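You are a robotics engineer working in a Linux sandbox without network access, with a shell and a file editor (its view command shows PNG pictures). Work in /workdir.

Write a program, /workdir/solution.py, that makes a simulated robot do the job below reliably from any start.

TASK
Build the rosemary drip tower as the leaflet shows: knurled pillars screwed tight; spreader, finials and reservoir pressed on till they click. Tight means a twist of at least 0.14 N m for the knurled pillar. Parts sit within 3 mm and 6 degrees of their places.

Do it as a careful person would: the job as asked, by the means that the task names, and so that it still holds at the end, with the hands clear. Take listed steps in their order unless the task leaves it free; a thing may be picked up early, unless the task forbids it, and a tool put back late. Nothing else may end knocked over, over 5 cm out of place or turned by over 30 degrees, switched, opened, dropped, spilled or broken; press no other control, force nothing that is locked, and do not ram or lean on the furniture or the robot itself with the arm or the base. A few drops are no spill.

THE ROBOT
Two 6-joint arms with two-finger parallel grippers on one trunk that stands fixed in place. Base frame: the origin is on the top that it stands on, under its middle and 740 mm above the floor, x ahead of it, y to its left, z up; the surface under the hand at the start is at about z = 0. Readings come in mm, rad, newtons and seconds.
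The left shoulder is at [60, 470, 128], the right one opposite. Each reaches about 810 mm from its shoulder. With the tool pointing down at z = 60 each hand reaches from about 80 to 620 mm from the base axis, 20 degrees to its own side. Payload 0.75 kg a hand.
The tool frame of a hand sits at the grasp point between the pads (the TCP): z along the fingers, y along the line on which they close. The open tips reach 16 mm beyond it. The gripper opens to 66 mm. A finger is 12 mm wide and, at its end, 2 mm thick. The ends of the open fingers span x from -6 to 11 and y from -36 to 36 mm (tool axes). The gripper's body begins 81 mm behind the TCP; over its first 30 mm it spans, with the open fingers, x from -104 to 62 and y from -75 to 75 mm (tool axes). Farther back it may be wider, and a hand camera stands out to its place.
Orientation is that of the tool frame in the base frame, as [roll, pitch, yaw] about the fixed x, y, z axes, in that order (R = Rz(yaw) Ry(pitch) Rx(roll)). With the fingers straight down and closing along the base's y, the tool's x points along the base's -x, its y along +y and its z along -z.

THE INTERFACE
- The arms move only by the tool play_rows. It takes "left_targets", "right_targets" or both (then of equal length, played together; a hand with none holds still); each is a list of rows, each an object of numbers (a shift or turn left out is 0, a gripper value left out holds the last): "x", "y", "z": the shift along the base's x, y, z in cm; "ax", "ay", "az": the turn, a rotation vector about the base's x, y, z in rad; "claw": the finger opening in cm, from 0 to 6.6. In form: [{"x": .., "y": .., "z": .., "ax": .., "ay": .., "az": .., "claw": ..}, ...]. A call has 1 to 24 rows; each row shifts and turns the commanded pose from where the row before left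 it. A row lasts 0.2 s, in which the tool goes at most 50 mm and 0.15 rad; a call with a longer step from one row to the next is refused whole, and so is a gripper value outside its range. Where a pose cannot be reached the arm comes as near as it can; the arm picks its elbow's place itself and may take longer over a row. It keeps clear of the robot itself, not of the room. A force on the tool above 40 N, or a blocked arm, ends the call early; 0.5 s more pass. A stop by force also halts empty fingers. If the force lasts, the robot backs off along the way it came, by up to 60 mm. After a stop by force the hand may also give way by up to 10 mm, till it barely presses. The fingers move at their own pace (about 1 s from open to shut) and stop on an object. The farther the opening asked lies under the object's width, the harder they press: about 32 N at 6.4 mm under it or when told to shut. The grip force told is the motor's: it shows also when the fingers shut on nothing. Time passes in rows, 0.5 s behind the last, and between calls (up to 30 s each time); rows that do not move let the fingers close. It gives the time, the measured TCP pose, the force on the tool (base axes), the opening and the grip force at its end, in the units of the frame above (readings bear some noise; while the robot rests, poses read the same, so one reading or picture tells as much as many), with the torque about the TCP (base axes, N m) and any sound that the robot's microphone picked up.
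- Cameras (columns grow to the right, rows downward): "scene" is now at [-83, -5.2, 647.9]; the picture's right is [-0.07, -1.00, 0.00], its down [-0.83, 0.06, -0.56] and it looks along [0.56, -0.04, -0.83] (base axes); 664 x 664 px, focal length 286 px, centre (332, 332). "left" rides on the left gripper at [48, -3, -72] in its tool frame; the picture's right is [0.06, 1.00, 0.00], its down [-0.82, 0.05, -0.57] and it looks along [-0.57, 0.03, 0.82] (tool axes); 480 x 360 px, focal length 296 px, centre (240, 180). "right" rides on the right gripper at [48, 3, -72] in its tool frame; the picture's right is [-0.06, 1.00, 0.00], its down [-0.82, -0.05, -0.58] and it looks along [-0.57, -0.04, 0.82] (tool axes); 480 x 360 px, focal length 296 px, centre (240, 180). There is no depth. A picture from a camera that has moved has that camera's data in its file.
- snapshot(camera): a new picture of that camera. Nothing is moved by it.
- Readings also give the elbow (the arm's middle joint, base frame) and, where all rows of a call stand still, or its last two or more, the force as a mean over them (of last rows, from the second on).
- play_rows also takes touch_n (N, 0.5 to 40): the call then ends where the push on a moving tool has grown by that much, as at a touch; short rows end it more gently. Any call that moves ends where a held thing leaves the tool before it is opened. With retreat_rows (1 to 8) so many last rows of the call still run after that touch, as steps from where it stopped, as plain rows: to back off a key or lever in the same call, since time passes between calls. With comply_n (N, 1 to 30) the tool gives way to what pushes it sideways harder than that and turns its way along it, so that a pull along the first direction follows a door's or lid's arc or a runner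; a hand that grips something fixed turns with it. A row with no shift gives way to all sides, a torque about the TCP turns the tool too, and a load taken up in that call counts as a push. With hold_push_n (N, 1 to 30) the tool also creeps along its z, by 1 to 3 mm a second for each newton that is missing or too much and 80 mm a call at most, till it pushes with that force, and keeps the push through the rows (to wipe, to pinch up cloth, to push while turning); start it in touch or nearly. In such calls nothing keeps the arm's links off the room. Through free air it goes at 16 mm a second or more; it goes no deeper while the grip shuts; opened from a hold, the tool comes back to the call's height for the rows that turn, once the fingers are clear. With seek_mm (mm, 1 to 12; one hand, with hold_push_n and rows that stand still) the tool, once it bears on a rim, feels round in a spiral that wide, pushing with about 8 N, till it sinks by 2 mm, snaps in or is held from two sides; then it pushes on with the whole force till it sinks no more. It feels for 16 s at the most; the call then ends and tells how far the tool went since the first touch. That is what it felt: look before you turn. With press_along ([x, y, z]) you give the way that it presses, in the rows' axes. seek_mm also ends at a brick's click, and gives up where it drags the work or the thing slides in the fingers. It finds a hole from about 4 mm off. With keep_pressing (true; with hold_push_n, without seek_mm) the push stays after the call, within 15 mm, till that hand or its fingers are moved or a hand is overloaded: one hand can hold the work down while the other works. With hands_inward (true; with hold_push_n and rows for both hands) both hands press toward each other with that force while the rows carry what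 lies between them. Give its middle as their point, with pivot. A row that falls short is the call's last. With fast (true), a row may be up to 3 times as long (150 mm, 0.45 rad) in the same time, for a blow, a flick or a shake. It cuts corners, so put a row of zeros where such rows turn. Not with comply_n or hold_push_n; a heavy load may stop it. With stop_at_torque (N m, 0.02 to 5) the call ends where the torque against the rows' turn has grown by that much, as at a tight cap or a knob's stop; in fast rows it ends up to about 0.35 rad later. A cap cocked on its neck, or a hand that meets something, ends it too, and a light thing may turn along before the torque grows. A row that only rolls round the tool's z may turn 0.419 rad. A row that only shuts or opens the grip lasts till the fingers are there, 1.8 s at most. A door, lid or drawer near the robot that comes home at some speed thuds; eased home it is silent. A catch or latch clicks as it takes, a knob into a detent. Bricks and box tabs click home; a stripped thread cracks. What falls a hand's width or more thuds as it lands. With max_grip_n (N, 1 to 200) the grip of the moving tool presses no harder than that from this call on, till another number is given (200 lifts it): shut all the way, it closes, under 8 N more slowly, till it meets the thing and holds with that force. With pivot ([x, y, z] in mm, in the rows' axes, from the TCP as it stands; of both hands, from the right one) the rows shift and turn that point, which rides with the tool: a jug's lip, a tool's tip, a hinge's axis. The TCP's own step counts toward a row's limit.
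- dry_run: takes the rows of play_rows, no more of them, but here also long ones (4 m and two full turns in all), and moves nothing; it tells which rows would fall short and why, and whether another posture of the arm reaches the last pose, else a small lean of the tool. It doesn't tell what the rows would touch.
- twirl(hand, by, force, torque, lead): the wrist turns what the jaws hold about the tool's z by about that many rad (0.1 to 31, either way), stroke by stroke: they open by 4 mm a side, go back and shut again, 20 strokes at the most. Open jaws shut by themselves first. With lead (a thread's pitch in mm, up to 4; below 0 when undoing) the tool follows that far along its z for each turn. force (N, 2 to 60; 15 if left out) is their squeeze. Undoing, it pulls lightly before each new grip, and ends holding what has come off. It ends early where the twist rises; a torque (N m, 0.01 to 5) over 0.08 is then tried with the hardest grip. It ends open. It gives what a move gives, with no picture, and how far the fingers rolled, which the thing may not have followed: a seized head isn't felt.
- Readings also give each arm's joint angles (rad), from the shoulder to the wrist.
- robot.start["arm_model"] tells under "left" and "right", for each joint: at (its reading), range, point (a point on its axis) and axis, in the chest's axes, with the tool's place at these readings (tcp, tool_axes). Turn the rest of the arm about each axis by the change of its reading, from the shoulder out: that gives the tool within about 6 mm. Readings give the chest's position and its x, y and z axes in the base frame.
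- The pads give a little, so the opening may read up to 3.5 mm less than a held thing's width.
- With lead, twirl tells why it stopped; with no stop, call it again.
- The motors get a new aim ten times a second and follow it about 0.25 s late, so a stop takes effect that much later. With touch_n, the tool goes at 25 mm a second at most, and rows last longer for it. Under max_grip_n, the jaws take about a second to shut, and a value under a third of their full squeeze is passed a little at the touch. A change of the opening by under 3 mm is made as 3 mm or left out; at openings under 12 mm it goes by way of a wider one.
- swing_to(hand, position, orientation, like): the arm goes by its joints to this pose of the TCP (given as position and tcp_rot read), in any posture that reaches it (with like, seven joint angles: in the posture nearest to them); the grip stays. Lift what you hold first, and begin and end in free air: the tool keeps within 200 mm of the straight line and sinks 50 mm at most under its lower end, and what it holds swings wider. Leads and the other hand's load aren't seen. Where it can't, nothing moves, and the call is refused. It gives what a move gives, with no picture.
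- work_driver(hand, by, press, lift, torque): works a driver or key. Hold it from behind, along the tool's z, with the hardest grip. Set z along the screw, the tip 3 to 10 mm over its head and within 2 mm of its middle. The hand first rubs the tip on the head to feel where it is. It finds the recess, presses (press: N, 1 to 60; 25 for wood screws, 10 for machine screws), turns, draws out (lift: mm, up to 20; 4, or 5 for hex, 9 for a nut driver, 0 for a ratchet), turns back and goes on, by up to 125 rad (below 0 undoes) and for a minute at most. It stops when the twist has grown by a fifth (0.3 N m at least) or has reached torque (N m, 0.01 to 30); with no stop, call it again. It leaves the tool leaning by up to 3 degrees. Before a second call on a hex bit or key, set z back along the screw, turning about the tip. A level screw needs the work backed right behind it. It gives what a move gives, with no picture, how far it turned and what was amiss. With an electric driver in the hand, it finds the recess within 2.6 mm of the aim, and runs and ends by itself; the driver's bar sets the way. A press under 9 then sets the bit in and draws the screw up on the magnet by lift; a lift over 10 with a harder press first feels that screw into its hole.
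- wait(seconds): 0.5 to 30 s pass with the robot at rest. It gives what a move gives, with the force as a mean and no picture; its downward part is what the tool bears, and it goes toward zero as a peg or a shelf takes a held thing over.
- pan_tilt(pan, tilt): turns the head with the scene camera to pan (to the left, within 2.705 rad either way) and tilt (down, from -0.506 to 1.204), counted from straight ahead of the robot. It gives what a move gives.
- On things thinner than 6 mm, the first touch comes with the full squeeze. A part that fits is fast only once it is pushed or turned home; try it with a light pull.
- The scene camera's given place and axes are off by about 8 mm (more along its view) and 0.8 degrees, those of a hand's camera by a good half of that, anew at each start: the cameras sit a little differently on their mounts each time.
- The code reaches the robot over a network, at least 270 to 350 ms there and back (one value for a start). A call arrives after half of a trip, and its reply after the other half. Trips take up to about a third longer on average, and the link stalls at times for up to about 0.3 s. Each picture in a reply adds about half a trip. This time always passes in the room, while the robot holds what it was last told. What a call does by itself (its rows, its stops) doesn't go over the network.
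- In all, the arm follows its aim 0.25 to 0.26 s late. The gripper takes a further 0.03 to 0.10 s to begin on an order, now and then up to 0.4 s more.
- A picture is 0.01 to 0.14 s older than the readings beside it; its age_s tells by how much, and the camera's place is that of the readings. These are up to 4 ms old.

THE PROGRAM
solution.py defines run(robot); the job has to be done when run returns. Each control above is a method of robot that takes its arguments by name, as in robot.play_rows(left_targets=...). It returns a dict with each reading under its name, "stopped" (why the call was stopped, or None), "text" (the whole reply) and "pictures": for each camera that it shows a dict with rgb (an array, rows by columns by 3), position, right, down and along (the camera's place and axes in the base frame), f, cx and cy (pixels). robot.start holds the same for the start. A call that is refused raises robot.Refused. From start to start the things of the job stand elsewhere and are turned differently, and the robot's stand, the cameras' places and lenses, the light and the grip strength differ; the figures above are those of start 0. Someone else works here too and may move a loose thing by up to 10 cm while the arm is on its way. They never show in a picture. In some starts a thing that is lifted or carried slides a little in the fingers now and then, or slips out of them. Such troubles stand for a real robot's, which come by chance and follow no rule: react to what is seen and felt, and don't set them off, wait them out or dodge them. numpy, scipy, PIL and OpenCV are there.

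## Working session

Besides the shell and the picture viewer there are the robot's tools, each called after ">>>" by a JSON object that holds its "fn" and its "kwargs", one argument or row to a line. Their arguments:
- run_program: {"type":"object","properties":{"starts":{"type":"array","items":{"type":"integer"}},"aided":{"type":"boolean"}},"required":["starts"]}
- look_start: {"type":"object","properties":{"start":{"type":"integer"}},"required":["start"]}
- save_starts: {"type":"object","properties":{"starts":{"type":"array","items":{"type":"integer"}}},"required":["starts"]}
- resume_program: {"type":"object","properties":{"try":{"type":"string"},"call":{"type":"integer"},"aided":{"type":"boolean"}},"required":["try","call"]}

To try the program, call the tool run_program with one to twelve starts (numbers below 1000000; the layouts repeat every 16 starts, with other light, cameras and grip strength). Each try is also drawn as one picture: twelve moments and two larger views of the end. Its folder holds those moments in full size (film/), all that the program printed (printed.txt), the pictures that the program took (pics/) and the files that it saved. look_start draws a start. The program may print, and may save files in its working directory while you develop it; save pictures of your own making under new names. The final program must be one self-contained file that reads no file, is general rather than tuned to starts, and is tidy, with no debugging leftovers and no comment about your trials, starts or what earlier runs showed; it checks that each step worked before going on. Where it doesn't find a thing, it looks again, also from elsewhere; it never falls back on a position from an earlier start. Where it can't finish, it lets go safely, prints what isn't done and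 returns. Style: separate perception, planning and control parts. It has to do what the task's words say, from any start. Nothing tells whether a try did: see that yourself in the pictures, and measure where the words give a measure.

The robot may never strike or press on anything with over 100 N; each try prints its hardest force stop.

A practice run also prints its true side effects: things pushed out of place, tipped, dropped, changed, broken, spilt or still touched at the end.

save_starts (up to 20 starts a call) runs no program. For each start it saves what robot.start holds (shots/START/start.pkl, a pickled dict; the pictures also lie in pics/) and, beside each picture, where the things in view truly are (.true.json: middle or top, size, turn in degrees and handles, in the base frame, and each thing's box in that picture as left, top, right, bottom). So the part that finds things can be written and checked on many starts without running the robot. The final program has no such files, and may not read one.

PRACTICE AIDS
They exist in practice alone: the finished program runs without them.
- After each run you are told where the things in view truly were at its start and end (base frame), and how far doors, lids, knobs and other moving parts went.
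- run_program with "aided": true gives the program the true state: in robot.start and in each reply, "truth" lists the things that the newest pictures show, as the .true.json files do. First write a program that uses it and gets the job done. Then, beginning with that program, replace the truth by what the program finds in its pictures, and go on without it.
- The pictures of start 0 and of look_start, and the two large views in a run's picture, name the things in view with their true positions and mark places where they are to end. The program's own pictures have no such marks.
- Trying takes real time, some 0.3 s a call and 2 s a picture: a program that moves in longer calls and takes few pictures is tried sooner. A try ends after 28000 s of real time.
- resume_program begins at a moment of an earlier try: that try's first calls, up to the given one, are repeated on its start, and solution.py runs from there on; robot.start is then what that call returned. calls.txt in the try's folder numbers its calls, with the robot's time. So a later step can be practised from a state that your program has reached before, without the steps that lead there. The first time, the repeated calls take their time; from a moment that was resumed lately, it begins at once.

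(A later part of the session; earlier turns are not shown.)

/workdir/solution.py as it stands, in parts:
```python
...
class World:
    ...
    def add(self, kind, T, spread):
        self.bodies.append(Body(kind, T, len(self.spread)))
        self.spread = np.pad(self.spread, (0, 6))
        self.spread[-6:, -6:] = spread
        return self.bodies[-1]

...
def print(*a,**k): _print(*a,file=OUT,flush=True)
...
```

```bash
cd /workdir && cat src/h_plan.py
```

```text
# ======================================================================================
# Planning: free room, routes and grips
# ======================================================================================

# The point between the pads, in the tool frame, that a held part's axis passes through.
PINCH, FINGERTIPS = np.array([3.3, 0, 11]), 16.0
CAMERA, GAZE = np.array([48.0, 0, -72]), np.array([-0.574, 0, 0.818])
# A finger's cross sections: z, least and greatest x, inner and outer y.
FINGER_SECTIONS = np.array([(-72, -22, 22, 7, 27), (-56, -27, 27, 7, 27), (-30, -19, 20, 4, 23),
                            (-5, -9, 12.5, 1, 12), (16, -1.6, 8.3, 0, 2)])
# Balls (x, y, z, radius) around the gripper's rail, camera, bracket and motor.
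GRIPPER_BALLS = np.array([*[(x, y, -90, 21) for x in (-6, 6) for y in range(-60, 61, 20)], (50, 0, -75, 20),
                          (36, 0, -100, 24), (-50, 0, -118, 28), (-80, -6, -115, 28), (-80, 6, -115, 28),
                          (-70, 0, -142, 28), *[(0, 0, z, 38) for z in (-125, -160, -200)]], float)
WALL_BEHIND_LEAFLET = 175
AMPLE, ROUTE_MARGIN, STAND_OFF = 40.0, 22.0, 55.0


class Mishap(Exception):
    """Something cannot be done as things stand, or went otherwise than planned."""


@functools.cache
def hand_balls(opening):
    balls = []
    for z in (16, 13, 9, 4, -2, -9, -17, -26, -36, -47, -59):
        low, high, inner, outer = (np.interp(z, FINGER_SECTIONS[:, 0], column) for column in FINGER_SECTIONS.T[1:])
        section = [(0, inner), (0.5, inner), (1, inner), (0.25, outer), (0.75, outer)]
        balls += [(low + share * (high - low), sign * (y + opening / 2), z, (16 - z) / 16)
                  for share, y in section for sign in (-1, 1)]
    return np.vstack([balls, GRIPPER_BALLS])


@functools.cache
def part_balls(kind):
    shape = SHAPES[kind]
    axes = [np.linspace(low + 3, high - 3, int((high - low) / 11) + 2) for low, high in zip(shape.low, shape.high)]
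    grid = np.array(list(itertools.product(*axes)))
    distance = shape.distance(grid)
    return np.c_[grid, 0 * distance + 5][abs(distance + 2) < 6]


def forearm_points(frames):
    return frames[..., 2, None, :3, 3] + np.linspace(0, FOREARM, 7)[:, None] * frames[..., 2, None, :3, 2]


def rest_pose(side):
    return pose((300, SHOULDER[side][1], 280), FINGERS_DOWN)


class Room:
    """Tells how near a hand, with what it carries, comes to the things around it while the other arm rests."""

    def __init__(self, world, hand, opening, load=None, but=()):
        self.hand, self.balls = hand, hand_balls(round(opening))
        if load:
            extra = part_balls(load.kind)
            self.balls = np.vstack([self.balls, np.c_[apply(load.local, extra[:, :3]), extra[:, 3]]])
        self.things = [(BULKS[body.kind], inverse(body.pose))
                       for body in world.present() if body.root is not load and body not in but]
        self.wall = min([body.pose[0, 3] + WALL_BEHIND_LEAFLET for body in world.all_of("leaflet")], default=np.inf)
        other, = set(SIDES) - {hand.side}
        frames = link_frames(other, joints_for(other, rest_pose(other)))
        self.other_arm = np.vstack([forearm_points(frames), apply(frames[-1], [-30 * UP, -110 * UP])])

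    def gaps(self, postures):
        """A row for each posture: the gaps to the table, to the wall, to the other arm and to each thing."""
        frames = self.hand.frames_at(postures)
        tools = frames[:, -1] @ self.hand.flange
        points = self.balls[:, :3] @ np.swapaxes(tools[:, :3, :3], 1, 2) + tools[:, None, :3, 3]
        points = np.concatenate([points, forearm_points(frames)], 1)
        radii = np.broadcast_to(np.r_[self.balls[:, 3], [40] * 7], points.shape[:2])
        bulky = radii[0] > 20
        apart = np.linalg.norm(points[:, bulky, None] - self.other_arm, axis=-1).min(2) - radii[:, bulky] - 90
        columns = [(points[..., 2] - radii).min(1), (self.wall - points[..., 0] - radii).min(1), apart.min(1)]
        for shape, back in self.things:
            local = apply(back, points)
            near = np.all(abs(local - shape.middle) < shape.high - shape.middle + AMPLE + radii[..., None], -1)
            gap = np.full(near.shape, AMPLE)
            if near.any():
                gap[near] = shape.distance(local[near]) - radii[near]
            columns.append(gap.min(1))
        return np.minimum(np.transpose(columns), AMPLE)


def sweep(side, a, b):
    """Roughly how far the hand's farthest point goes between two postures."""
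    step = difference(forward(side, a), forward(side, b))
    return np.linalg.norm(step[:3]) + 110 * max(np.linalg.norm(step[3:]), abs(a - b).max())


def detours(side, q, top):
    """Postures above the given one, above it but drawn in toward the shoulder, and back along the fingers."""
    T = forward(side, q)
    inward = unit((SHOULDER[side] - T[:3, 3]) * LEVEL)
    heights = {max(height, T[2, 3]) for height in (top, 130, 190, 260, 340, 400)}
    poses = [shifted(T, inward * draw + UP * (height - T[2, 3])) for height in heights for draw in (0, 90, 220)]
    return np.clip(joints_for(side, np.array([*poses, backed(T, 80), backed(T, 140)])), JOINT_LOW + 0.1, JOINT_HIGH - 0.05)


def plan_route(room, start, goal):
    """Postures that lead to the goal with a margin to all things, which may narrow toward both ends."""
    side, ends = room.hand.side, np.array([start, goal])
    places, end_gaps = forward(side, ends)[:, :3, 3], room.gaps(ends)
    nodes = [np.vstack([q, detours(side, q, places[:, 2].max())]) for q in ends]

    @functools.cache
    def shortfall(*leg):
        a, b = (nodes[end][k] for end, k in leg)
        postures = np.linspace(a, b, int(sweep(side, a, b) / 22) + 2)
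        away = np.linalg.norm(forward(side, postures)[:, None, :3, 3] - places, axis=2)
        wanted = np.minimum((end_gaps - 2 + 0.12 * away[..., None]).min(1), ROUTE_MARGIN)
        return (wanted - room.gaps(postures)).max()

    def length(pair):
        way = np.array([start, nodes[0][pair[0]], nodes[1][pair[1]], goal])
        return np.linalg.norm(np.diff(way, axis=0) * [4, 4, 3, 2, 2, 1], axis=1).sum() + 0.01 * sum(pair)

    pairs = sorted(itertools.product(*(range(len(group)) for group in nodes)), key=length)
    for allowed in (0, 6, 13):
        for i, j in pairs:
            if all(shortfall(*leg) <= allowed for leg in (((0, 0), (0, i)), ((1, j), (1, 0)), ((0, i), (1, j)))):
                return [nodes[0][i]] * (i > 0) + [nodes[1][j]] * (j > 0) + [goal]
    raise Mishap(f"the {side} hand finds no free way")


def backed(T, distance):
    return T @ pose(-UP * distance)


def strain(q):
    """A cost for postures near the joints' limits or with a twisted wrist; infinite beyond the limits."""
    nearness = np.maximum(1 - leeway(q) / [0.2, 0.1, 0.4, 0.2, 0.4, 0.3], 0) ** 2 * [2, 2, 3, 2, 1.5, 2]
    return np.where(leeway(q).min(-1) > 0, nearness.sum(-1) + 0.4 * q[..., 3] ** 2 + 0.15 * q[..., 5] ** 2, np.inf)


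def best_stop(room, tools, lift, stand_off=STAND_OFF):
    """The cost and the pose of the best tool pose that the hand can leave both backward and upward."""
    ways = np.stack([tools, *[backed(tools, stand_off * share) for share in (0.4, 1)], tools, tools], 1)
    ways[:, 3:, 2, 3] += lift * np.array([0.4, 1])
    postures = room.hand.readings_for(ways)
    costs = np.where(np.ptp(postures, axis=1).max(1) < 1.0, strain(postures).max(1), np.inf)
    fit = np.isfinite(costs)
    if fit.any():
        gaps = room.gaps(postures[fit].reshape(-1, 6)).reshape(fit.sum(), ways.shape[1], -1).min(1)
        costs[fit] += np.where(gaps.min(1) > 0.4, 8 * (np.maximum(1 - gaps / 20, 0) ** 2).sum(1), np.inf)
    return costs.min(), tools[costs.argmin()]


# The angles, in degrees, between the fingers and a part's axis that are tried; more for a part that has toppled.
SLANTS, SIDE_SLANTS = (-75, -50, -30, -15, 0, 12, 24, 33, 41, 48, 55, 75), (45, 55, 65, 80, 100, 120, 135, 148)


@dataclass
class Grip:
    """The tool's pose in the frame of the part that it holds, and how wide the fingers open around it."""
    tool: np.ndarray
    width: float
    opening: float
    cost: float


def reaching_down(along, lowest, slant):
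    """The tool's pose, in a part's frame, in which the fingertips reach down to the given height."""
    return pose((along, 0, lowest + 5 * (abs(np.sin(slant)) + abs(np.cos(slant)))), hand_axes(0, slant)) @ pose(-PINCH)


def grip_of(hold, degrees, spare=18, back=0.0):
    """Where room is short, the fingers can open with less to spare and stay back a little, at a cost."""
    width, along, lowest = hold
    tool = backed(reaching_down(along, lowest, degrees * DEG), back)
    foot = apply(inverse(tool), (along, 0, 0)) - CAMERA
    unseen = np.clip(12 - np.arctan2(-foot[0], foot[2]) / DEG, 0, 15) / 5
    cost = ((degrees - 8) / 26) ** 2 + (along / 27) ** 2 + unseen + 18 - spare + 2 * back
    return Grip(tool, width, min(width + spare, FULLY_OPEN), cost)


def pinches_only(kind, grip):
    """Whether the shut hand touches the part nowhere but with its pads."""
    balls = hand_balls(round(grip.width))
    return (SHAPES[kind].distance(apply(grip.tool, balls[:, :3])) - balls[:, 3] * (balls[:, 3] > 10)).min() > -0.7


@functools.cache
def grips(kind, toppled):
    """The ways to hold a part, the handiest first: upright, near its middle, with its foot in the camera's view."""
    found = [grip_of(hold, degrees) for hold in HOLDS[kind] for degrees in SLANTS]
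    if toppled:
        extra = [grip_of(hold, sign * degrees, *reserve) for hold in HOLDS[kind] + SIDE_HOLDS.get(kind, [])
                 for degrees in SIDE_SLANTS for sign in (1, -1) for reserve in ((16, 0), (11, 2))]
        found += [grip for grip in extra if pinches_only(kind, grip)]
    else:
        found += [grip_of(hold, degrees, 8, max(1.5 - hold[2], 0)) for hold in HOLDS[kind] for degrees in SLANTS]
    return sorted(found, key=lambda grip: grip.cost)


@dataclass
class Carry:
    """A hand, its grip, and the tool's poses where it takes a part and where it sets it down."""
    hand: Hand
    grip: Grip
    pick: np.ndarray
    place: np.ndarray
    cost: float


PICK_LIFT, LOW_DOWN, TOPPLED = 35.0, 38.0, 30 * DEG


def plan_carry(world, body, start, seat, lift, shunned=()):
    """The best way to take a part from the start to the seat in one hand, or None. Shunned picks are left out."""
    best, limit = None, np.inf
    for grip, hand in itertools.product(grips(body.kind, tilt_of(start) > TOPPLED), world.hands.values()):
        if grip.cost >= limit:
            break
        room = Room(world, hand, grip.opening, but=[body])
        picks = start @ spins(body.kind) @ grip.tool
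        picks = picks[[not any(side == hand.side and np.linalg.norm(difference(T, bad) * np.repeat([0.01, 1], 3)) < 0.3
                               for side, bad in shunned) for T in picks]]
        pick_cost, pick = best_stop(room, picks, PICK_LIFT) if len(picks) else (np.inf, None)
        if grip.cost + pick_cost < limit:
            place_cost, place = best_stop(room, seat @ spins(body.kind) @ grip.tool, lift, 35)
            if grip.cost + pick_cost + place_cost < limit:
                limit = grip.cost + pick_cost + place_cost
                best = Carry(hand, grip, pick, place, limit)
    return best


def free_spots(world, body):
    """A few places on the table, spread out in front of the robot, where a part has room to stand."""
    spots = np.array(list(itertools.product(range(140, 480, 20), range(-400, 401, 20), [0.0])))
    room = np.min([BULKS[other.kind].distance(apply(inverse(other.pose), spots + 5 * UP))
                   for other in world.present() if other is not body], 0) - body.shape.radius
    chosen = []
    for k in np.argsort(abs(spots[:, 1]) / 12 - np.minimum(room, 60)):
        if room[k] > 8 and all(flat_distance(spots[k], spot) > 110 for spot in chosen):
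            chosen.append(spots[k])
    return chosen[:6]


def plan_stopover(world, body, seat, shunned):
    """A carry to a free spot from which the part can be taken on to its seat, or None."""
    if not plan_carry(world, body, body.pose, body.pose, PICK_LIFT, shunned):
        return None
    ways = [rot_z(a * DEG) for a in ((0,) if body.shape.round else (0, 90))]
    lying = body.pose[:3, :3] if tilt_of(body.pose) < np.pi - TOPPLED else rot_y(np.pi / 2)
    ways += [rot_z(a * DEG) @ lying for a in range(0, 360, 60) if tilt_of(body.pose) > TOPPLED]
    for R, spot in itertools.product(ways, free_spots(world, body)):
        stop = shifted(body.shape.laid(R), spot)
        carry = plan_carry(world, body, body.pose, stop, PICK_LIFT, shunned)
        if carry and plan_carry(world, body, stop, seat.pose, seat.clearing):
            return carry


def fingertips_at(height, degrees, across=PINCH[0]):
    """The tool's pose in which a place across its fingertips (the tool's x) is at that height above the origin."""
    return pose(UP * height, hand_axes(0, degrees * DEG)) @ pose((-across, 0, -FINGERTIPS))


def open_ways(world, body):
    """The steps by which a part can slide over the table, those into the most room first. One that lies goes endwise."""
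    points = apply(body.pose, part_balls(body.kind)[:, :3])
    points = points[points[:, 2] > body.middle[2]]

    def room_after(step):
        return min(BULKS[other.kind].distance(apply(inverse(other.pose), points + step)).min()
                   for other in world.present() if other is not body)

    headings = heading_of(body.pose[:3, 2]) + np.arange(0, 360, 180 if tilt_of(body.pose) > TOPPLED else 30) * DEG
    steps = [rot_z(heading) @ (length, 0, 0) for heading in headings for length in (40, 70)]
    steps = [step for step in steps if min(room_after(step * share) for share in (0.3, 0.6, 1)) > room_after(0) - 3]
    return sorted(steps, key=room_after, reverse=True)


def plan_drag(world, body):
    """Where the shut fingertips hover just above a hemmed-in low part, and where they draw it to; or None."""
    plumb = body.middle + np.outer(np.arange(-10, body.shape.reach + 8), UP)
    gaps = body.shape.distance(apply(inverse(body.pose), plumb))
    hover = pose(plumb[gaps < max(gaps.min(), 5) + 1][-1])
    steps = open_ways(world, body) if body.middle[2] < LOW_DOWN else []
    for step, degrees, hand in itertools.product(steps, (0, 16, 32), world.hands.values()):
        cost, tool = best_stop(Room(world, hand, 0), hover @ ALL_ROUND @ fingertips_at(0, degrees), PICK_LIFT, 22)
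        if cost + best_stop(Room(world, hand, 0, but=[body]), shifted(tool, step)[None], PICK_LIFT, 22)[0] < np.inf:
            return Carry(hand, None, tool, shifted(tool, step), cost)


def plan_set_down(world, hand, body):
    """A pose in which a hand can leave its part on the table: standing if that can be done, else lying."""
    room, spots = Room(world, hand, min(hand.opening + 18, FULLY_OPEN), but=[body]), free_spots(world, body)
    for R in (np.eye(3), FINGERS_DOWN @ body.local[:3, :3]):
        stops = np.array([shifted(body.shape.laid(rot_z(a * DEG) @ R), spot) for spot in spots for a in range(0, 360, 30)])
        for rise in (0, 4, 10):
            cost, tool = best_stop(room, pose(UP * rise) @ stops @ inverse(body.local), PICK_LIFT)
            if cost < np.inf:
                return tool
    raise Mishap(f"there is no place to set the {body.kind} down")


class Seat:
    """Where a step's part belongs: on one host, or midway on two."""

    def __init__(self, step, hosts, along=0.0):
        self.step, self.hosts, self.along, self.base = step, hosts, along, hosts[0].root
        self.carrier = hosts[0] if len(hosts) == 1 else self.base
        self.clearing = step.depth + step.lead_in + 15

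    @property
    def pose(self):
        mouths = [apply(host.pose, (self.along, 0, self.step.height + self.step.depth)) for host in self.hosts]
        return pose(np.mean(mouths, 0) - UP * self.step.depth, rot_z(heading_of(mouths[-1] - mouths[0])))

    def is_blocked_by(self, body):
        return np.linalg.norm((body.pose - self.pose)[:3, 3]) < 30

    def holds(self, body):
        """Whether a part sits in the seat, or, if it drags, needs but a push."""
        x, y, z = (body.pose - self.pose)[:3, 3]
        high, askew = (self.step.depth - 2, 15 * DEG) if self.step.drags else (2.2, 4.5 * DEG)
        return np.hypot(x, y) < 3.5 and z < high and tilt_of(body.pose) < askew


class Guess:
    """Where, around its expected place, an opening may still be after the tries that missed it."""

    CELL, CATCH = 0.25, 0.8
    OFFSETS = np.moveaxis(np.mgrid[-20:21, -20:21], 0, -1) * CELL

    def __init__(self, likeliest):
        self.chance = (1 + ((self.OFFSETS - likeliest[:2]) ** 2).sum(2) / 3) ** -2

    def missed(self, offset):
        self.chance *= 1 - 0.85 * np.exp(-((self.OFFSETS - offset[:2]) ** 2).sum(2) / (2 * self.CATCH ** 2))

    def best(self):
        caught = ndimage.gaussian_filter(self.chance, self.CATCH / self.CELL, mode="constant")
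        return np.r_[self.OFFSETS.reshape(-1, 2)[caught.argmax()], 0]


def plan_twist(world, pillar):
    """The hand that best stands upright over a pillar, and its pose in the pillar's frame with the wrist wound back."""
    options = []
    for hand in world.hands.values():
        q = hand.readings_for(pose(apply(pillar.pose, UP * (HOLDS[pillar.kind][0][2] + FINGERTIPS)), FINGERS_DOWN))
        options.append((strain(q * [1, 1, 1, 1, 1, 0]), hand, inverse(pillar.pose) @ hand.pose_at(np.r_[q[:5], -2.6])))
    cost, hand, grip = min(options, key=lambda option: option[0])
    if cost == np.inf:
        raise Mishap("no hand can stand over the pillar")
    return hand, grip


def plan_shift(world, body):
    """The best way to take hold of a fitted part, or None."""
    hold, slants = SHIFT_HOLDS[body.kind]
    options = []
    for hand, grip in itertools.product(world.hands.values(), [grip_of(hold, degrees) for degrees in slants]):
        room = Room(world, hand, grip.opening, but=[body])
        cost, tool = best_stop(room, upright(body.pose) @ spins(body.kind) @ grip.tool, 3)
        if cost < np.inf:
            options.append(Carry(hand, grip, tool, tool, cost + grip.cost))
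    return min(options, key=lambda carry: carry.cost, default=None)


def plan_press(world, body):
    """The hand that best sets its fingertips on a part, and its pose then in the part's frame."""
    opening, height, across = PRESSES[body.kind]
    options = []
    for hand, degrees in itertools.product(world.hands.values(), range(0, 41, 8)):
        tips = fingertips_at(height, degrees, across)
        cost, tool = best_stop(Room(world, hand, opening, but=[body, body.carrier]), body.pose @ spins(body.kind) @ tips, 22, 22)
        options.append((cost + (degrees / 14) ** 2, hand, inverse(body.pose) @ tool))
    cost, hand, tool = min(options, key=lambda option: option[0])
    if cost == np.inf:
        raise Mishap(f"no hand can press on the {body.kind}")
    return hand, tool


def sweep_view(side, inward, distance, height, slant, turn=0):
    """A pose on an arc around the shoulder; angles count from straight ahead toward the other arm."""
    place = SHOULDER[side] * LEVEL + rot_z(INWARD[side] * inward) @ [distance, 0, height]
    return pose(place, hand_axes(INWARD[side] * (inward + turn), slant))


def clear_view(room, T):
    """The pose, or the lowest one above it, in which the hand is well clear of all things."""
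    side = room.hand.side
    postures = joints_for(side, np.array([raised(T, rise) for rise in range(0, 240, 30)]))
    postures = np.clip(postures, JOINT_LOW + 0.15, JOINT_HIGH - 0.05)
    for q in postures[room.gaps(postures).min(1) > ROUTE_MARGIN / 2]:
        return room.hand.pose_at(q)
    raise Mishap("there is no room for the camera")


def view_of(side, point, inward, slant, distance, lowest):
    """A pose within reach whose camera looks at the point as nearly from the given side and distance as it can."""
    axes = hand_axes(bearing(side, point) + INWARD[side] * inward, slant)
    T = pose(point, axes) @ pose(-CAMERA - GAZE * distance)
    q = joints_for(side, raised(T, max(lowest - T[2, 3], 0)))
    return forward(side, np.clip(q, JOINT_LOW + 0.15, JOINT_HIGH - 0.05))
```

```bash
cd /workdir && ls runs/049_start70 | head -20; cat runs/049_start70/out.txt | cut -c1-200 | tail -50; cat dev/tr.py
```

```text
calls.txt
film
film.png
log.pkl
out.txt
pics
printed.txt
solution.py
   inspect stopper [ 447.3 -293.3   41.1] [ 446.1 -293.8   40.7] 0 0.73
      lower -0.0,0.8,12.9/-0 -0.3,0.3,11.4/0 0.2,1.0,9.8/0 0.5,1.0,9.1/1 0.5,1.1,9.2/1 0.7,1.2,9.2/2 0.7,1.2,9.2/3 0.7,1.2,9.2/4
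   inspect saucer [ 238.  -305.4    6.6] [ 236.3 -301.7    6.6] 0 0.69
DRAG saucer tilt 0 asked [ -5.1 -69.8] went [ -6.5 -66. ] 
      lower 2.3,-0.0,12.4/0 1.7,0.3,11.5/1 1.3,-0.1,10.8/1 0.6,-0.0,9.4/1 0.9,0.1,8.0/2 -1.9,1.0,3.7/0 1.5,-0.4,2.8/1 1.7,-0.6,2.6/2 0.9,0.0,1.3/2 0.8,0.1,0.8/2 0.8,0.1,0.8/3 0.5,0.1,0.7/4 0.4,0.1,0.7
   inspect ring [360.4 427.4   4. ]
   inspect ring [455.6 370.1   2.6] [454.4 370.7   3.2] 0 0.85
DRAG ring tilt 0 asked [-8.3 69.5] went [85.4 12.9] 
      lower 1.4,-0.5,14.7/1 1.3,-0.4,14.6/1 0.7,-0.1,13.4/2 0.3,0.2,12.6/2 -1.3,1.5,7.5/1 1.0,0.0,7.5/1 1.1,-0.1,7.4/2 1.0,-0.1,7.3/3 1.0,-0.1,7.3/4
   inspect finial [501.1 247.2  10.9]
   inspect finial [497.2 197.7   7.6] [496.5 198.8   9.9] 115 0.80
DRAG finial tilt 118 asked [15.6 68.2] went [10.7 19.8] 
beaker left 35 cost 6.7
    look 200 0.68/0.82 err [ 0.5 -0.8  0.4] tilt 0/0 z 0.0 noz64 sau72
    look 202 0.57/0.80 err [ 0.5 -0.8  0.4] tilt 0/0 z 0.0 sau67
  width 47.0 49.2 [0.7 0.3 1.6] 33.0
    look 209 0.65/0.49 err [ 0.5 -0.8  0.4] tilt 1/0 z 29.0 noz69 sau65 sto51
      lower 0.9,1.6,14.7/-1 0.8,0.2,14.7/-0 0.8,0.2,14.4/1 1.4,0.4,13.2/1 1.1,1.3,8.7/-0 0.2,0.7,6.7/-0 -0.2,0.9,4.2/-1 0.1,0.6,3.9/-0 0.0,0.4,2.2/0 0.6,0.2,1.0/0 0.8,0.0,0.8/1 0.8,0.1,0.7/2 0.8,0.1,0
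A view is left out: there is no room for the camera.
   inspect beaker [139.3  60.2  24.5] [138.5  57.   23.2] 90 0.77
DRAG none beaker
plain pillar left 40 cost 16.2
    look 236 0.62/0.77 err [0.6 0.3 0.2] tilt 0/0 z 8.0 dar62 pla81 knu73 fin81
    look 238 0.54/0.79 err [0.6 0.3 0.2] tilt 0/0 z 8.0 knu76 fin81
  width 16.6 17.8 [-0.5  0.   0.6] 33.4
    look 245 0.53/0.71 err [ 0.3 -0.  -0.2] tilt 1/0 z 44.0 knu66 fin82
      lower 0.6,-0.9,13.4/-0 0.6,-0.3,12.9/1 0.7,-0.2,11.9/1 1.3,-0.6,10.7/1 1.3,-0.0,8.6/1 1.4,-0.0,7.2/1 1.8,-0.1,5.4/1 1.4,0.6,3.7/1 0.9,1.3,1.2/1 0.9,0.8,1.2/2 1.0,0.8,1.0/3 1.0,0.8,1.0/3 0.9,0.8,
   inspect plain pillar [160.8 160.4   9.2] [159.4 156.6   8.6] 90 0.72
      lower 0.8,0.6,10.7/-0 0.2,-0.7,8.7/-0 -0.2,1.2,6.3/-1 0.5,0.0,4.6/-1 -0.1,-1.5,3.6/-0 1.1,-1.0,2.0/-0 0.6,0.4,-0.6/-0
   inspect plain pillar [ 89.6 156.5   8.8]
   inspect plain pillar [159.4 202.2   8.8] [159.3 202.3   8.9] 90 0.72
DRAG plain pillar tilt 90 asked [-70.    0.2] went [-0.1 45.7] 
# tr.py RUN a b name... : truth of things at snapshots
exec(open('/workdir/dev/lib.py').read())
LOG,_=runlog(sys.argv[1]); a,b=map(int,sys.argv[2:4]); last=None
for n,name,kw,o in LOG:
    if o.get('truth') and a<=n<=b:
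        s=' '.join('%s(%d,%d,%d)%d'%(NAMES.get(t['name'],t['name'])[:4],*t['centre'],t['tilt']) for t in o['truth'] if any(k in t['name'] for k in sys.argv[4:]))
        if s!=last: print(n,s)
        last=s
```

```bash
cd /workdir && cat src/i_control.py src/b_kit.py
```

```text
# ======================================================================================
# Control: moving soft arms with friction in their joints
# ======================================================================================

# How stiff each joint is, in N mm / rad.
STIFFNESS = np.array([43, 265, 240, 15, 45, 10]) * 1000.0
ROW_NAMES, ROW_UNITS = ("x", "y", "z", "ax", "ay", "az"), np.repeat([0.1, 1], 3)
FULL_GRIP, LIGHT_GRIP, LIGHT_PUSH, FIRM_PUSH = 200, 12, 3.5, 14


def sag(q):
    """How far each joint's aim has to lie from a posture for the arm to bear its own weight there."""
    hand = np.sin(q[1] + q[2] + q[4] * np.cos(q[3]))
    forearm = np.sin(q[1] + q[2])
    elbow = 9 * forearm + 3 * hand
    return -np.array([0, 15.5 * np.sin(q[1] + 0.2) + elbow, elbow, 0, 4.3 * hand, 0]) / 1000


def band(q):
    """How far each joint's aim can lead before friction lets the joint follow."""
    return np.array([3.2, 3.9, 7.5, 2.8, 3.7, 2.8]) / 1000 + np.eye(6)[1] * 0.6 * abs(sag(q))


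def ahead(q, move):
    """The aim that makes the joints end a move at the posture q."""
    return q + np.clip(2 * move, -0.8 * band(q), 0.8 * band(q))


@contextlib.contextmanager
def expecting_stop(cause):
    try:
        yield
    except Mishap as stop:
        if cause not in str(stop):
            raise


class Arm:
    """Moves one hand. Its lead is how far the joints' aims lie ahead of their readings, apart from the sag."""

    def __init__(self, robot, world, hand):
        self.robot, self.world, self.hand, self.side = robot, world, hand, hand.side
        self.lead, self.load, self.clicks = np.zeros(6), None, 0
        self.note(robot.start)

    def note(self, reply):
        self.reply = reply
        self.clicks += any(sound in str(reply.get("heard")) for sound in ("click", "snap"))
        for side, hand in self.world.hands.items():
            self.world.move_hand(hand, joints_for(side, read_pose(reply, side)))
            hand.opening = reply[f"{side}_width"]

    def play(self, aims, **options):
        """Takes the joints' aims through the given postures, a row for each."""
        poses = forward(self.side, [q + sag(q) for q in (self.hand.q + self.lead, *aims)])
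        rows = [dict(zip(ROW_NAMES, difference(b, a) * ROW_UNITS)) for a, b in zip(poses, poses[1:])]
        for first in range(0, len(rows), 24):
            self.send(rows[first:first + 24], aims[:first + 24][-1], **options)

    def send(self, rows, aim, **options):
        try:
            self.note(self.robot.play_rows(**{f"{self.side}_targets": rows}, **options))
        except self.robot.Refused as refusal:
            raise Mishap(str(refusal)) from refusal
        trouble = self.reply["stopped"] or next((why for name, why in self.reply.items() if "out of reach" in name), None)
        self.lead = np.zeros(6) if trouble else aim - self.hand.q
        if trouble:
            raise Mishap(trouble)

    def open_to(self, opening, squeeze=FULL_GRIP):
        self.send([{"claw": opening / 10}], self.hand.q + self.lead, max_grip_n=squeeze)

    def await_fingers(self):
        for _ in range(8):
            before = self.hand.opening
            self.send([{}], self.hand.q + self.lead)
            if abs(self.hand.opening - before) < 0.4:
                break

    def shut_on(self, width, squeeze):
        """Tells whether the fingers shut on a thing of that width. Tips that drag on the table are eased off it."""
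        self.open_to(0, squeeze)
        self.await_fingers()
        if self.hand.opening > width + 2.5:
            self.ease_off()
            self.await_fingers()
        return -4.5 < self.hand.opening - width < 2.5

    @property
    def release_opening(self):
        return min(self.hand.opening + 18, FULLY_OPEN)

    def let_go(self):
        """Stops pushing, opens the fingers and draws them back."""
        if self.load:
            self.world.hand_over(self.load, None)
        self.load = None
        self.ease_off()
        self.open_to(self.release_opening)
        self.glide(backed(self.hand.pose, 35), 8)

    def follow(self, postures):
        """Goes through free air, where a joint that has moved must lead by about its band."""
        before = [self.hand.q, *postures]
        self.play([ahead(q, q - last) for q, last in zip(postures, before)])
        moved, limit = self.hand.q - before[-2], band(self.hand.q)
        self.lead += 0.4 * (abs(moved) > 0.003) * (np.sign(moved) * 0.9 * limit - self.lead)
        self.lead += 0.5 * (np.clip(self.lead, -limit, limit) - self.lead)

    def travel(self, T):
        """Goes to a pose by a planned route, easing in and out of each leg."""
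        room = Room(self.world, self.hand, self.hand.opening, self.load)
        corners = [self.hand.q, *plan_route(room, self.hand.q, self.hand.readings_for(T))]
        postures = []
        for a, b in zip(corners, corners[1:]):
            for count in itertools.count(2):
                leg = a + np.outer(np.cumsum([0, 0.5, *[1] * (count - 2), 0.5]) / (count - 1), b - a)
                poses = forward(self.side, leg)
                steps = np.array([difference(*pair) for pair in zip(poses, poses[1:])]).reshape(-1, 2, 3)
                if np.all(np.linalg.norm(steps, axis=2) < [34, 0.115]):
                    break
            postures.extend(leg[1:])
        self.follow(postures)

    def glide(self, T, stride=15):
        """Goes to a pose in a straight line."""
        step = difference(T, self.hand.pose)
        count = int(max(np.linalg.norm(step[:3]) / stride, np.linalg.norm(step[3:]) / 0.08)) + 1
        self.follow([self.posture_for(nudged(self.hand.pose, step * (k + 1) / count)) for k in range(count)])

    def posture_for(self, T):
        """The shoulder sticks the most, so where it would move but little, the other joints stand in for it."""
        q = self.hand.readings_for(T)
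        lag, others = q[1] - self.hand.q[1], [0, 2, 3, 4, 5]
        if abs(lag) < 0.006:
            moves = jacobian(self.hand.frames_at(q), apply(T, self.tip)) * np.repeat([[1], [20]], 3, 0)
            q[others] += np.linalg.lstsq(moves[:, others], moves[:, 1] * lag, rcond=None)[0]
            q[1] -= lag
        return q

    @property
    def tip(self):
        """The held part's foot, or else the point between the pads, in the tool frame."""
        return self.load.local[:3, 3] if self.load else PINCH

    def miss(self, goal):
        return apply(self.hand.pose, self.tip) - apply(goal, self.tip)

    def height_above(self, goal):
        return self.miss(goal)[2]

    def settle(self, goal, aside=0.6, height=1.0):
        """Steps to the goal again and again till the hand rests about that near to it."""
        for allowance in np.linspace(1, 1.8, 10):
            x, y, z = self.miss(goal)
            turn = np.linalg.norm(difference(goal, self.hand.pose)[3:])
            if max(np.hypot(x, y) / aside, abs(z) / height, turn / 0.012) < allowance:
                break
            self.glide(goal, 8)
            if self.height_above(goal) > 2 and self.reply[f"{self.side}_wrist_force"][2] > 19:
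                raise Mishap("something is in the hand's way")

    def lower(self, goal, firm_below=0.0):
        """Feeds straight down to the goal, or till something bears the hand; gives its miss when it last sank.

        It leans on what resists only lightly, but below the given height ever more firmly.
        """
        miss = lowest = self.miss(goal)
        force, steer, stalls = 0.0, np.zeros(3), 0
        trace = []  # dev
        while lowest[2] > 0:
            firm = 1.5 < lowest[2] < firm_below
            if stalls >= 4 and (force >= FIRM_PUSH or not firm):
                break
            q, give = self.posture_for(shifted(goal, steer + UP * max(miss[2] - 2, -1))), self.give(force)
            self.play([ahead(q, q + give * (force > 0) - self.hand.q) + give])
            sunk, miss = miss[2] - self.height_above(goal), self.miss(goal)
            force += (1.8 - sunk) * (1.1 if force > LIGHT_PUSH else 0.45)
            force = np.clip(force, -LIGHT_PUSH, FIRM_PUSH if firm else LIGHT_PUSH)
            steer = 0.75 * steer - 0.5 * miss * LEVEL * (force > LIGHT_PUSH)
            trace.append("%.1f,%.1f,%.1f/%.0f" % (*miss, force))  # dev
            lowest, stalls = (miss, 0) if miss[2] < lowest[2] - 0.6 else (lowest, stalls + (force > 0))
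        say("      lower", *trace)
        return lowest

    def give(self, force):
        """How far the joints give under a downward push of the pads."""
        return jacobian(self.hand.frames_at(self.hand.q), apply(self.hand.pose, PINCH))[2] * -force / STIFFNESS

    def bear(self, goal, force):
        """Pushes straight down with a force, on the upright line through the goal."""
        here, give = self.hand.readings_for(raised(goal, self.height_above(goal))), self.give(force)
        first, last = self.hand.q + self.lead, ahead(here, give) + give
        self.play(np.linspace(first, last, 3 + int(abs(last - first).max() / 0.02))[1:])

    def push(self, line, forces):
        """Bears down with one force after the other. The work sways toward the shoulder, so it steers against that."""
        aim = shifted(line, 1.6 * unit((line[:3, 3] - SHOULDER[self.side]) * LEVEL))
        for force in forces:
            self.bear(aim, force)
            aim = shifted(aim, -0.7 * self.miss(line) * LEVEL)
            yield force

    def roll(self, angle, **options):
        """Turns the last joint alone."""
        aim = self.hand.q + self.lead
        self.play(np.linspace(aim, aim + np.eye(6)[5] * angle, int(abs(angle) / 0.14) + 2)[1:], **options)

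    def twist(self, angle, torque):
        """Rolls the hand, and tells whether the torque stopped it."""
        with expecting_stop("torque"):
            self.roll(angle, stop_at_torque=torque)
            return False
        return True

    def ease_off(self):
        """Ends a push. The joints' friction then turns about, which may read as too much force."""
        with expecting_stop("force"):
            self.bear(self.hand.pose, 0)


# ======================================================================================
# The kit: its shapes and colours
# ======================================================================================


def rod(paint, radius, bottom, top, bevel=0.0, at=(0, 0)):
    end = [(radius, top - bevel), (radius - bevel, top)] if bevel else [(radius, top)]
    return Lathe(paint, [(0, bottom), (radius, bottom), *end, (0, top)], at)


def tube(paint, inner, outer, bottom, top):
    return Lathe(paint, [(inner, bottom), (outer, bottom), (outer, top), (inner, top)], unseen=[0])


def cup(paint, inner, outer, floor, top):
    return Lathe(paint, [(0, 0), (outer, 0), (outer, top), (inner, top), (inner, floor), (0, floor)], unseen=[4])


def turned(paint, *outline, unseen=()):
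    return Shape(Lathe(paint, outline, unseen=unseen))


def shelf(paint, hole):
    return Shape(Slab(paint, (-84.9, -27.9, 0), (84.9, 27.9, 8), [(0, 0, hole), (-SPAN, 0, 5.1), (SPAN, 0, 5.1)]))


SPAN = 68.0
PEGS = list(itertools.product((-75, 0, 75), (-70, 0, 70)))
DOME = [(9.35 * np.cos(a), 12.4 + 9.3 * np.sin(a)) for a in np.arange(6) * 15 * DEG]
SHAPES = {
    "base": Shape(Slab("slate", (-94.3, -54.4, 0.5), (94.3, 54.4, 19.4)), tube("brass", 30.3, 33.8, 20, 24.5),
                  *[rod("steel", 3.8, 20, 33.5, 1.5, (x, 0)) for x in (-SPAN, SPAN)]),
    "saucer": Shape(cup("green", 25.6, 28.9, 4, 13.4)),
    "beaker": Shape(cup("glass", 21.7, 24.6, 3, 52)),
    "knurled pillar": turned("brass", (0, 0), (10.2, 0), (10.2, 15), (6.8, 15), (6.8, 61.6), (12, 61.6), (12, 87.5),
                             (11, 88.5), (4.3, 88.5), (4.3, 109), (3, 110.3), (0, 110.3)),
    "dark shelf": shelf("walnut", 20.7),
    "chamber": turned("glass", (0, 0), (5.7, 0), (17, 10.4), (20, 10.4), (20, 32.6), (26.1, 32.6), (26.1, 62.4),
                      (22.8, 62.4), (22.8, 35), (17, 35), (17, 13), (0, 13), unseen=[1, 2, 4, 8, 9, 10]),
    "filter": turned("steel", (0, 0), (15.8, 0), (15.8, 5), (4, 5), (4, 68), (2.3, 69.8), (0, 69.8), unseen=[3]),
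    "basket": Shape(tube("leaf", 5, 21.4, 0, 37.3)),
    "spreader": Shape(tube("mesh", 4.7, 17.9, 0, 10)),
    "plain pillar": Shape(rod("black", 8.9, 0, 82), rod("brass", 4.3, 82, 100, 1.2)),
    "pale shelf": shelf("maple", 8.6),
    "finial": turned("brass", (0, 0), (9.35, 0), *DOME, (0, 21.7)),
    "nozzle": turned("brass", (0, 0), (2, 0), (7.4, 8), (7.4, 17.5), (17.3, 17.5), (17.3, 28.5), (7.6, 28.5),
                     (7.6, 46.1), (6, 47.8), (0, 47.8)),
    "ring": Shape(tube("red", 8.05, 15.95, 0, 8)),
    "squeezed ring": Shape(tube("red", 7.9, 15.15, 0, 7.8)),
    "reservoir": Shape(Lathe("glass", [(7.5, 12.5), (28, 12.5), (28, 55), (25.1, 55), (25.1, 15.5), (7.5, 15.5)],
                             unseen=[0, 4, 5]), tube("brass", 7.5, 18.3, 0, 12.5)),
    "lid": turned("walnut", (5.65, 0), (24, 0), (24, 7), (28, 7), (28, 15.3), (5.65, 15.3), unseen=[0, 1]),
    "stopper": turned("blue", (0, 0), (4.5, 0), (4.7, 11.5), (9, 11.5), (9, 22.8), (7.4, 24.9), (0, 24.9)),
    "board": Shape(Slab("beech", (-100, -100, 0), (105, 100, 8)), *[rod("beech", 3.5, 8, 17, at=at) for at in PEGS]),
    "rack": Shape(Slab("beech", (-115, -30, 0), (85, 30, 40), [(-77, 0, 21), (0, 0, 8.5), (60, 0, 5.5)])),
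    "rails": Shape(*[Slab("beech", (x - 5, -40, 0), (x + 5, 116, 12)) for x in (-45, 45)]),
    "leaflet": Shape(Slab("paper", (0, -210, 0), (2, 210, 298))),
    "pole": Shape(rod("grey", 56, 0, 78), rod("grey", 36, 78, 230)),
    "arm stand": Shape(rod("grey", 106, 0, 20), rod("grey", 75, 20, 150), Slab("grey", (-200, -55, 0), (0, 55, 85))),
    "next place": Shape(Slab("paper", (0, -250, 0), (160, 250, 305))),
    "head": Shape(rod("grey", 1, -2, -1)),
}
# The room that has to be left to some things is more than what shows of them.
BULKS = {**SHAPES, "leaflet": Shape(Slab("paper", (-5, -218, 0), (160, 218, 305))),
         "pole": Shape(rod("grey", 58, 0, 80), rod("grey", 42, 80, 660))}

# The height at which a part stands in its holder before the job.
HOLDER_HEIGHTS = {"knurled pillar": 8, "plain pillar": 8, "dark shelf": 12, "pale shelf": 12, "nozzle": 22, "stopper": 28.4}
HOLDERS = {"board", "rack", "rails"}
# Parts that are apt to land on their heads.
TOP_HEAVY = {"stopper"}


@dataclass(frozen=True)
class Step:
    """A part goes on its host with its foot at a height above the host's.

    The two fit closely over the last depth of the way, and loosely over the lead-in before that.
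    A part that clicks home then goes on by its travel; a sleeve or a plug drags all the way.
    """
    kind: str
    host: str
    height: float
    depth: float
    lead_in: float = 0.0
    count: int = 1
    fit: str = "loose"
    travel: float = 0.0

    @property
    def drags(self):
        return self.fit in ("sleeve", "plug")


STEPS = (
    Step("saucer", "base", 20, 4.5),
    Step("beaker", "saucer", 4.8, 8.6),
    Step("knurled pillar", "base", 24, 9.5, count=2, fit="screw"),
    Step("dark shelf", "knurled pillar", 88.3, 22),
    Step("chamber", "dark shelf", -24.4, 22, lead_in=11),
    Step("filter", "chamber", 13.3, 23, lead_in=27),
    Step("basket", "filter", 23, 47, fit="sleeve"),
    Step("spreader", "filter", 61.4, 8.5, fit="click", travel=1.5),
    Step("plain pillar", "knurled pillar", 96.3, 14, count=2),
    Step("pale shelf", "plain pillar", 82, 18),
    Step("finial", "plain pillar", 91.7, 8.5, count=2, fit="click", travel=1.5),
    Step("nozzle", "pale shelf", -10, 12, lead_in=6),
    Step("ring", "nozzle", 28.4, 19.2),
    Step("reservoir", "nozzle", 37.3, 10, fit="click", travel=1.5),
    Step("lid", "reservoir", 48, 7),
    Step("stopper", "lid", 3.8, 11.5, fit="plug"),
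)
BASE_TOP, THREAD_PITCH = 20.0, 1.3
# The joints' play adds up toward the top of a stack. After these steps, some parts are brought so near to the base's
# axis; they are moved together, held by the first.
STACKS = {"spreader": (1.8, "spreader", "basket"), "reservoir": (1.3, "reservoir", "nozzle"),
          "stopper": (1.8, "reservoir", "lid", "stopper")}

# Where a part can be held: its width there, the place along it, and the height that the fingertips reach down to.
SHELF_HOLDS = [(55.8, x, -3) for x in (0, -27, 27, -62, 62)]
HOLDS = {"saucer": [(57.8, 0, 6.5)], "beaker": [(49.2, 0, 30)], "knurled pillar": [(24, 0, 66)],
         "dark shelf": SHELF_HOLDS, "chamber": [(52.2, 0, 40)], "filter": [(8, 0, 52)], "basket": [(42.8, 0, 29.5)],
         "spreader": [(35.8, 0, 2.8)], "plain pillar": [(17.8, 0, 55), (17.8, 0, 32)], "pale shelf": SHELF_HOLDS,
         "finial": [(18.7, 0, 3)], "nozzle": [(14.6, 0, 31)], "ring": [(31.9, 0, 2)], "reservoir": [(56, 0, 28)],
         "lid": [(56, 0, 8.8)], "stopper": [(17.8, 0, 14.5)]}
# More holds, which serve to move a part that has toppled.
SIDE_HOLDS = {"knurled pillar": [(13.6, 0, 27)], "filter": [(8, 0, 37), (8, 0, 19)], "basket": [(42.8, 0, 13)],
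              "plain pillar": [(17.8, 0, 12)], "nozzle": [(34.6, 0, 17.5)], "chamber": [(40, 0, 16)],
              "stopper": [(17.8, 0, 8.5)]}
# The holds and slants (degrees) with which the fingers keep clear of a fitted part's neighbours.
SHIFT_HOLDS = {"spreader": (HOLDS["spreader"][0], (0, 12, 24, 33, 41)), "reservoir": ((56, 0, 13), (56, 64, 72, -60, -70))}
# The squeeze, in N, for parts that a full grip would squash.
GENTLE_GRIPS = {"ring": 4}
# Where a part can be pressed from above: the fingers' opening, the height at which their tips come to rest,
# and the place across the tips (the tool's x) that bears.
PRESSES = {"basket": (24, 37.3, 7), "spreader": (18, 10, 6), "finial": (8, 20.8, 3.3), "reservoir": (38, 46.5, 3.3),
           "stopper": (6, 24.9, 7.5)}

# Ranges of hue (degrees), saturation and brightness (percent) in a picture balanced on the table's wood.
WOOD = np.array([146.0, 120, 85])
ANY_HUE = (-60, 300)
PAINTS = {
    "slate": [(ANY_HUE, (0, 18), (16, 42))],
    "brass": [((32, 46), (72, 100), (25, 100)), ((40, 48), (60, 100), (60, 100)), ((44, 60), (35, 100), (82, 100))],
    "steel": [(ANY_HUE, (0, 26), (50, 100))],
    "mesh": [(ANY_HUE, (0, 26), (0, 100))],
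    "green": [((125, 160), (30, 100), (5, 58)), ((85, 160), (28, 100), (5, 26))],
    "glass": [((50, 200), (3, 22), (57, 100))],
    "walnut": [((8, 24), (22, 55), (22, 42)), ((15, 28), (42, 70), (12, 26))],
    "maple": [((35, 43), (28, 48), (70, 95)), ((36, 41), (45, 56), (45, 75))],
    "leaf": [((68, 100), (36, 80), (22, 85)), ((48, 75), (42, 80), (12, 36))],
    "black": [(ANY_HUE, (0, 65), (0, 23))],
    "red": [((-6, 9), (60, 100), (22, 90))],
    "blue": [((210, 228), (40, 85), (15, 80))],
    "grey": [(ANY_HUE, (0, 30), (0, 80))],
    "paper": [(ANY_HUE, (0, 20), (55, 100))],
    "beech": [((25, 35), (42, 70), (28, 72))],
}
```

```bash
cd /workdir
./fin && cp solution.py sol_v050.py && cat > dev/unused.py <<'EOF'
import ast,re,collections
src=open('/workdir/solution.py').read(); t=ast.parse(src)
names=set()
for n in ast.walk(t):
    if isinstance(n,(ast.FunctionDef,ast.ClassDef)): names.add(n.name)
for n in t.body:
    if isinstance(n,ast.Assign):
        for x in ast.walk(n):
            if isinstance(x,ast.Name) and isinstance(x.ctx,ast.Store): names.add(x.id)
    if isinstance(n,(ast.Import,ast.ImportFrom)):
        for a in n.names: names.add((a.asname or a.name).split('.')[0])
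c=collections.Counter(re.findall(r'\w+',src))
print('unused:',[n for n in names if c[n]<2])
import builtins
stored={x.id for x in ast.walk(t) if isinstance(x,ast.Name) and isinstance(x.ctx,ast.Store)}|names|{a.arg for x in ast.walk(t) if isinstance(x,ast.arguments) for a in x.args+x.kwonlyargs+[y for y in (x.vararg,x.kwarg) if y]}|{x.name for x in ast.walk(t) if isinstance(x,ast.ExceptHandler)}
print('undefined:',{x.id for x in ast.walk(t) if isinstance(x,ast.Name) and x.id not in stored and not hasattr(builtins,x.id)})
print('long:',[(i+1,len(l)) for i,l in enumerate(src.splitlines()) if len(l)>130])
EOF
python3 dev/unused.py; grep -n -E "say\(|# dev|truth|open\(" solution.py | head; df -h /workdir | tail -1; free -m
```

```text
2580 lines; longest 133
unused: ['__len__', 'run']
undefined: set()
long: [(651, 133)]
/dev/vda        252G   15G   67G  19% /
               total        used        free      shared  buff/cache   available
Mem:            3984         400        2999          13         833        3584
Swap:              0           0           0
```

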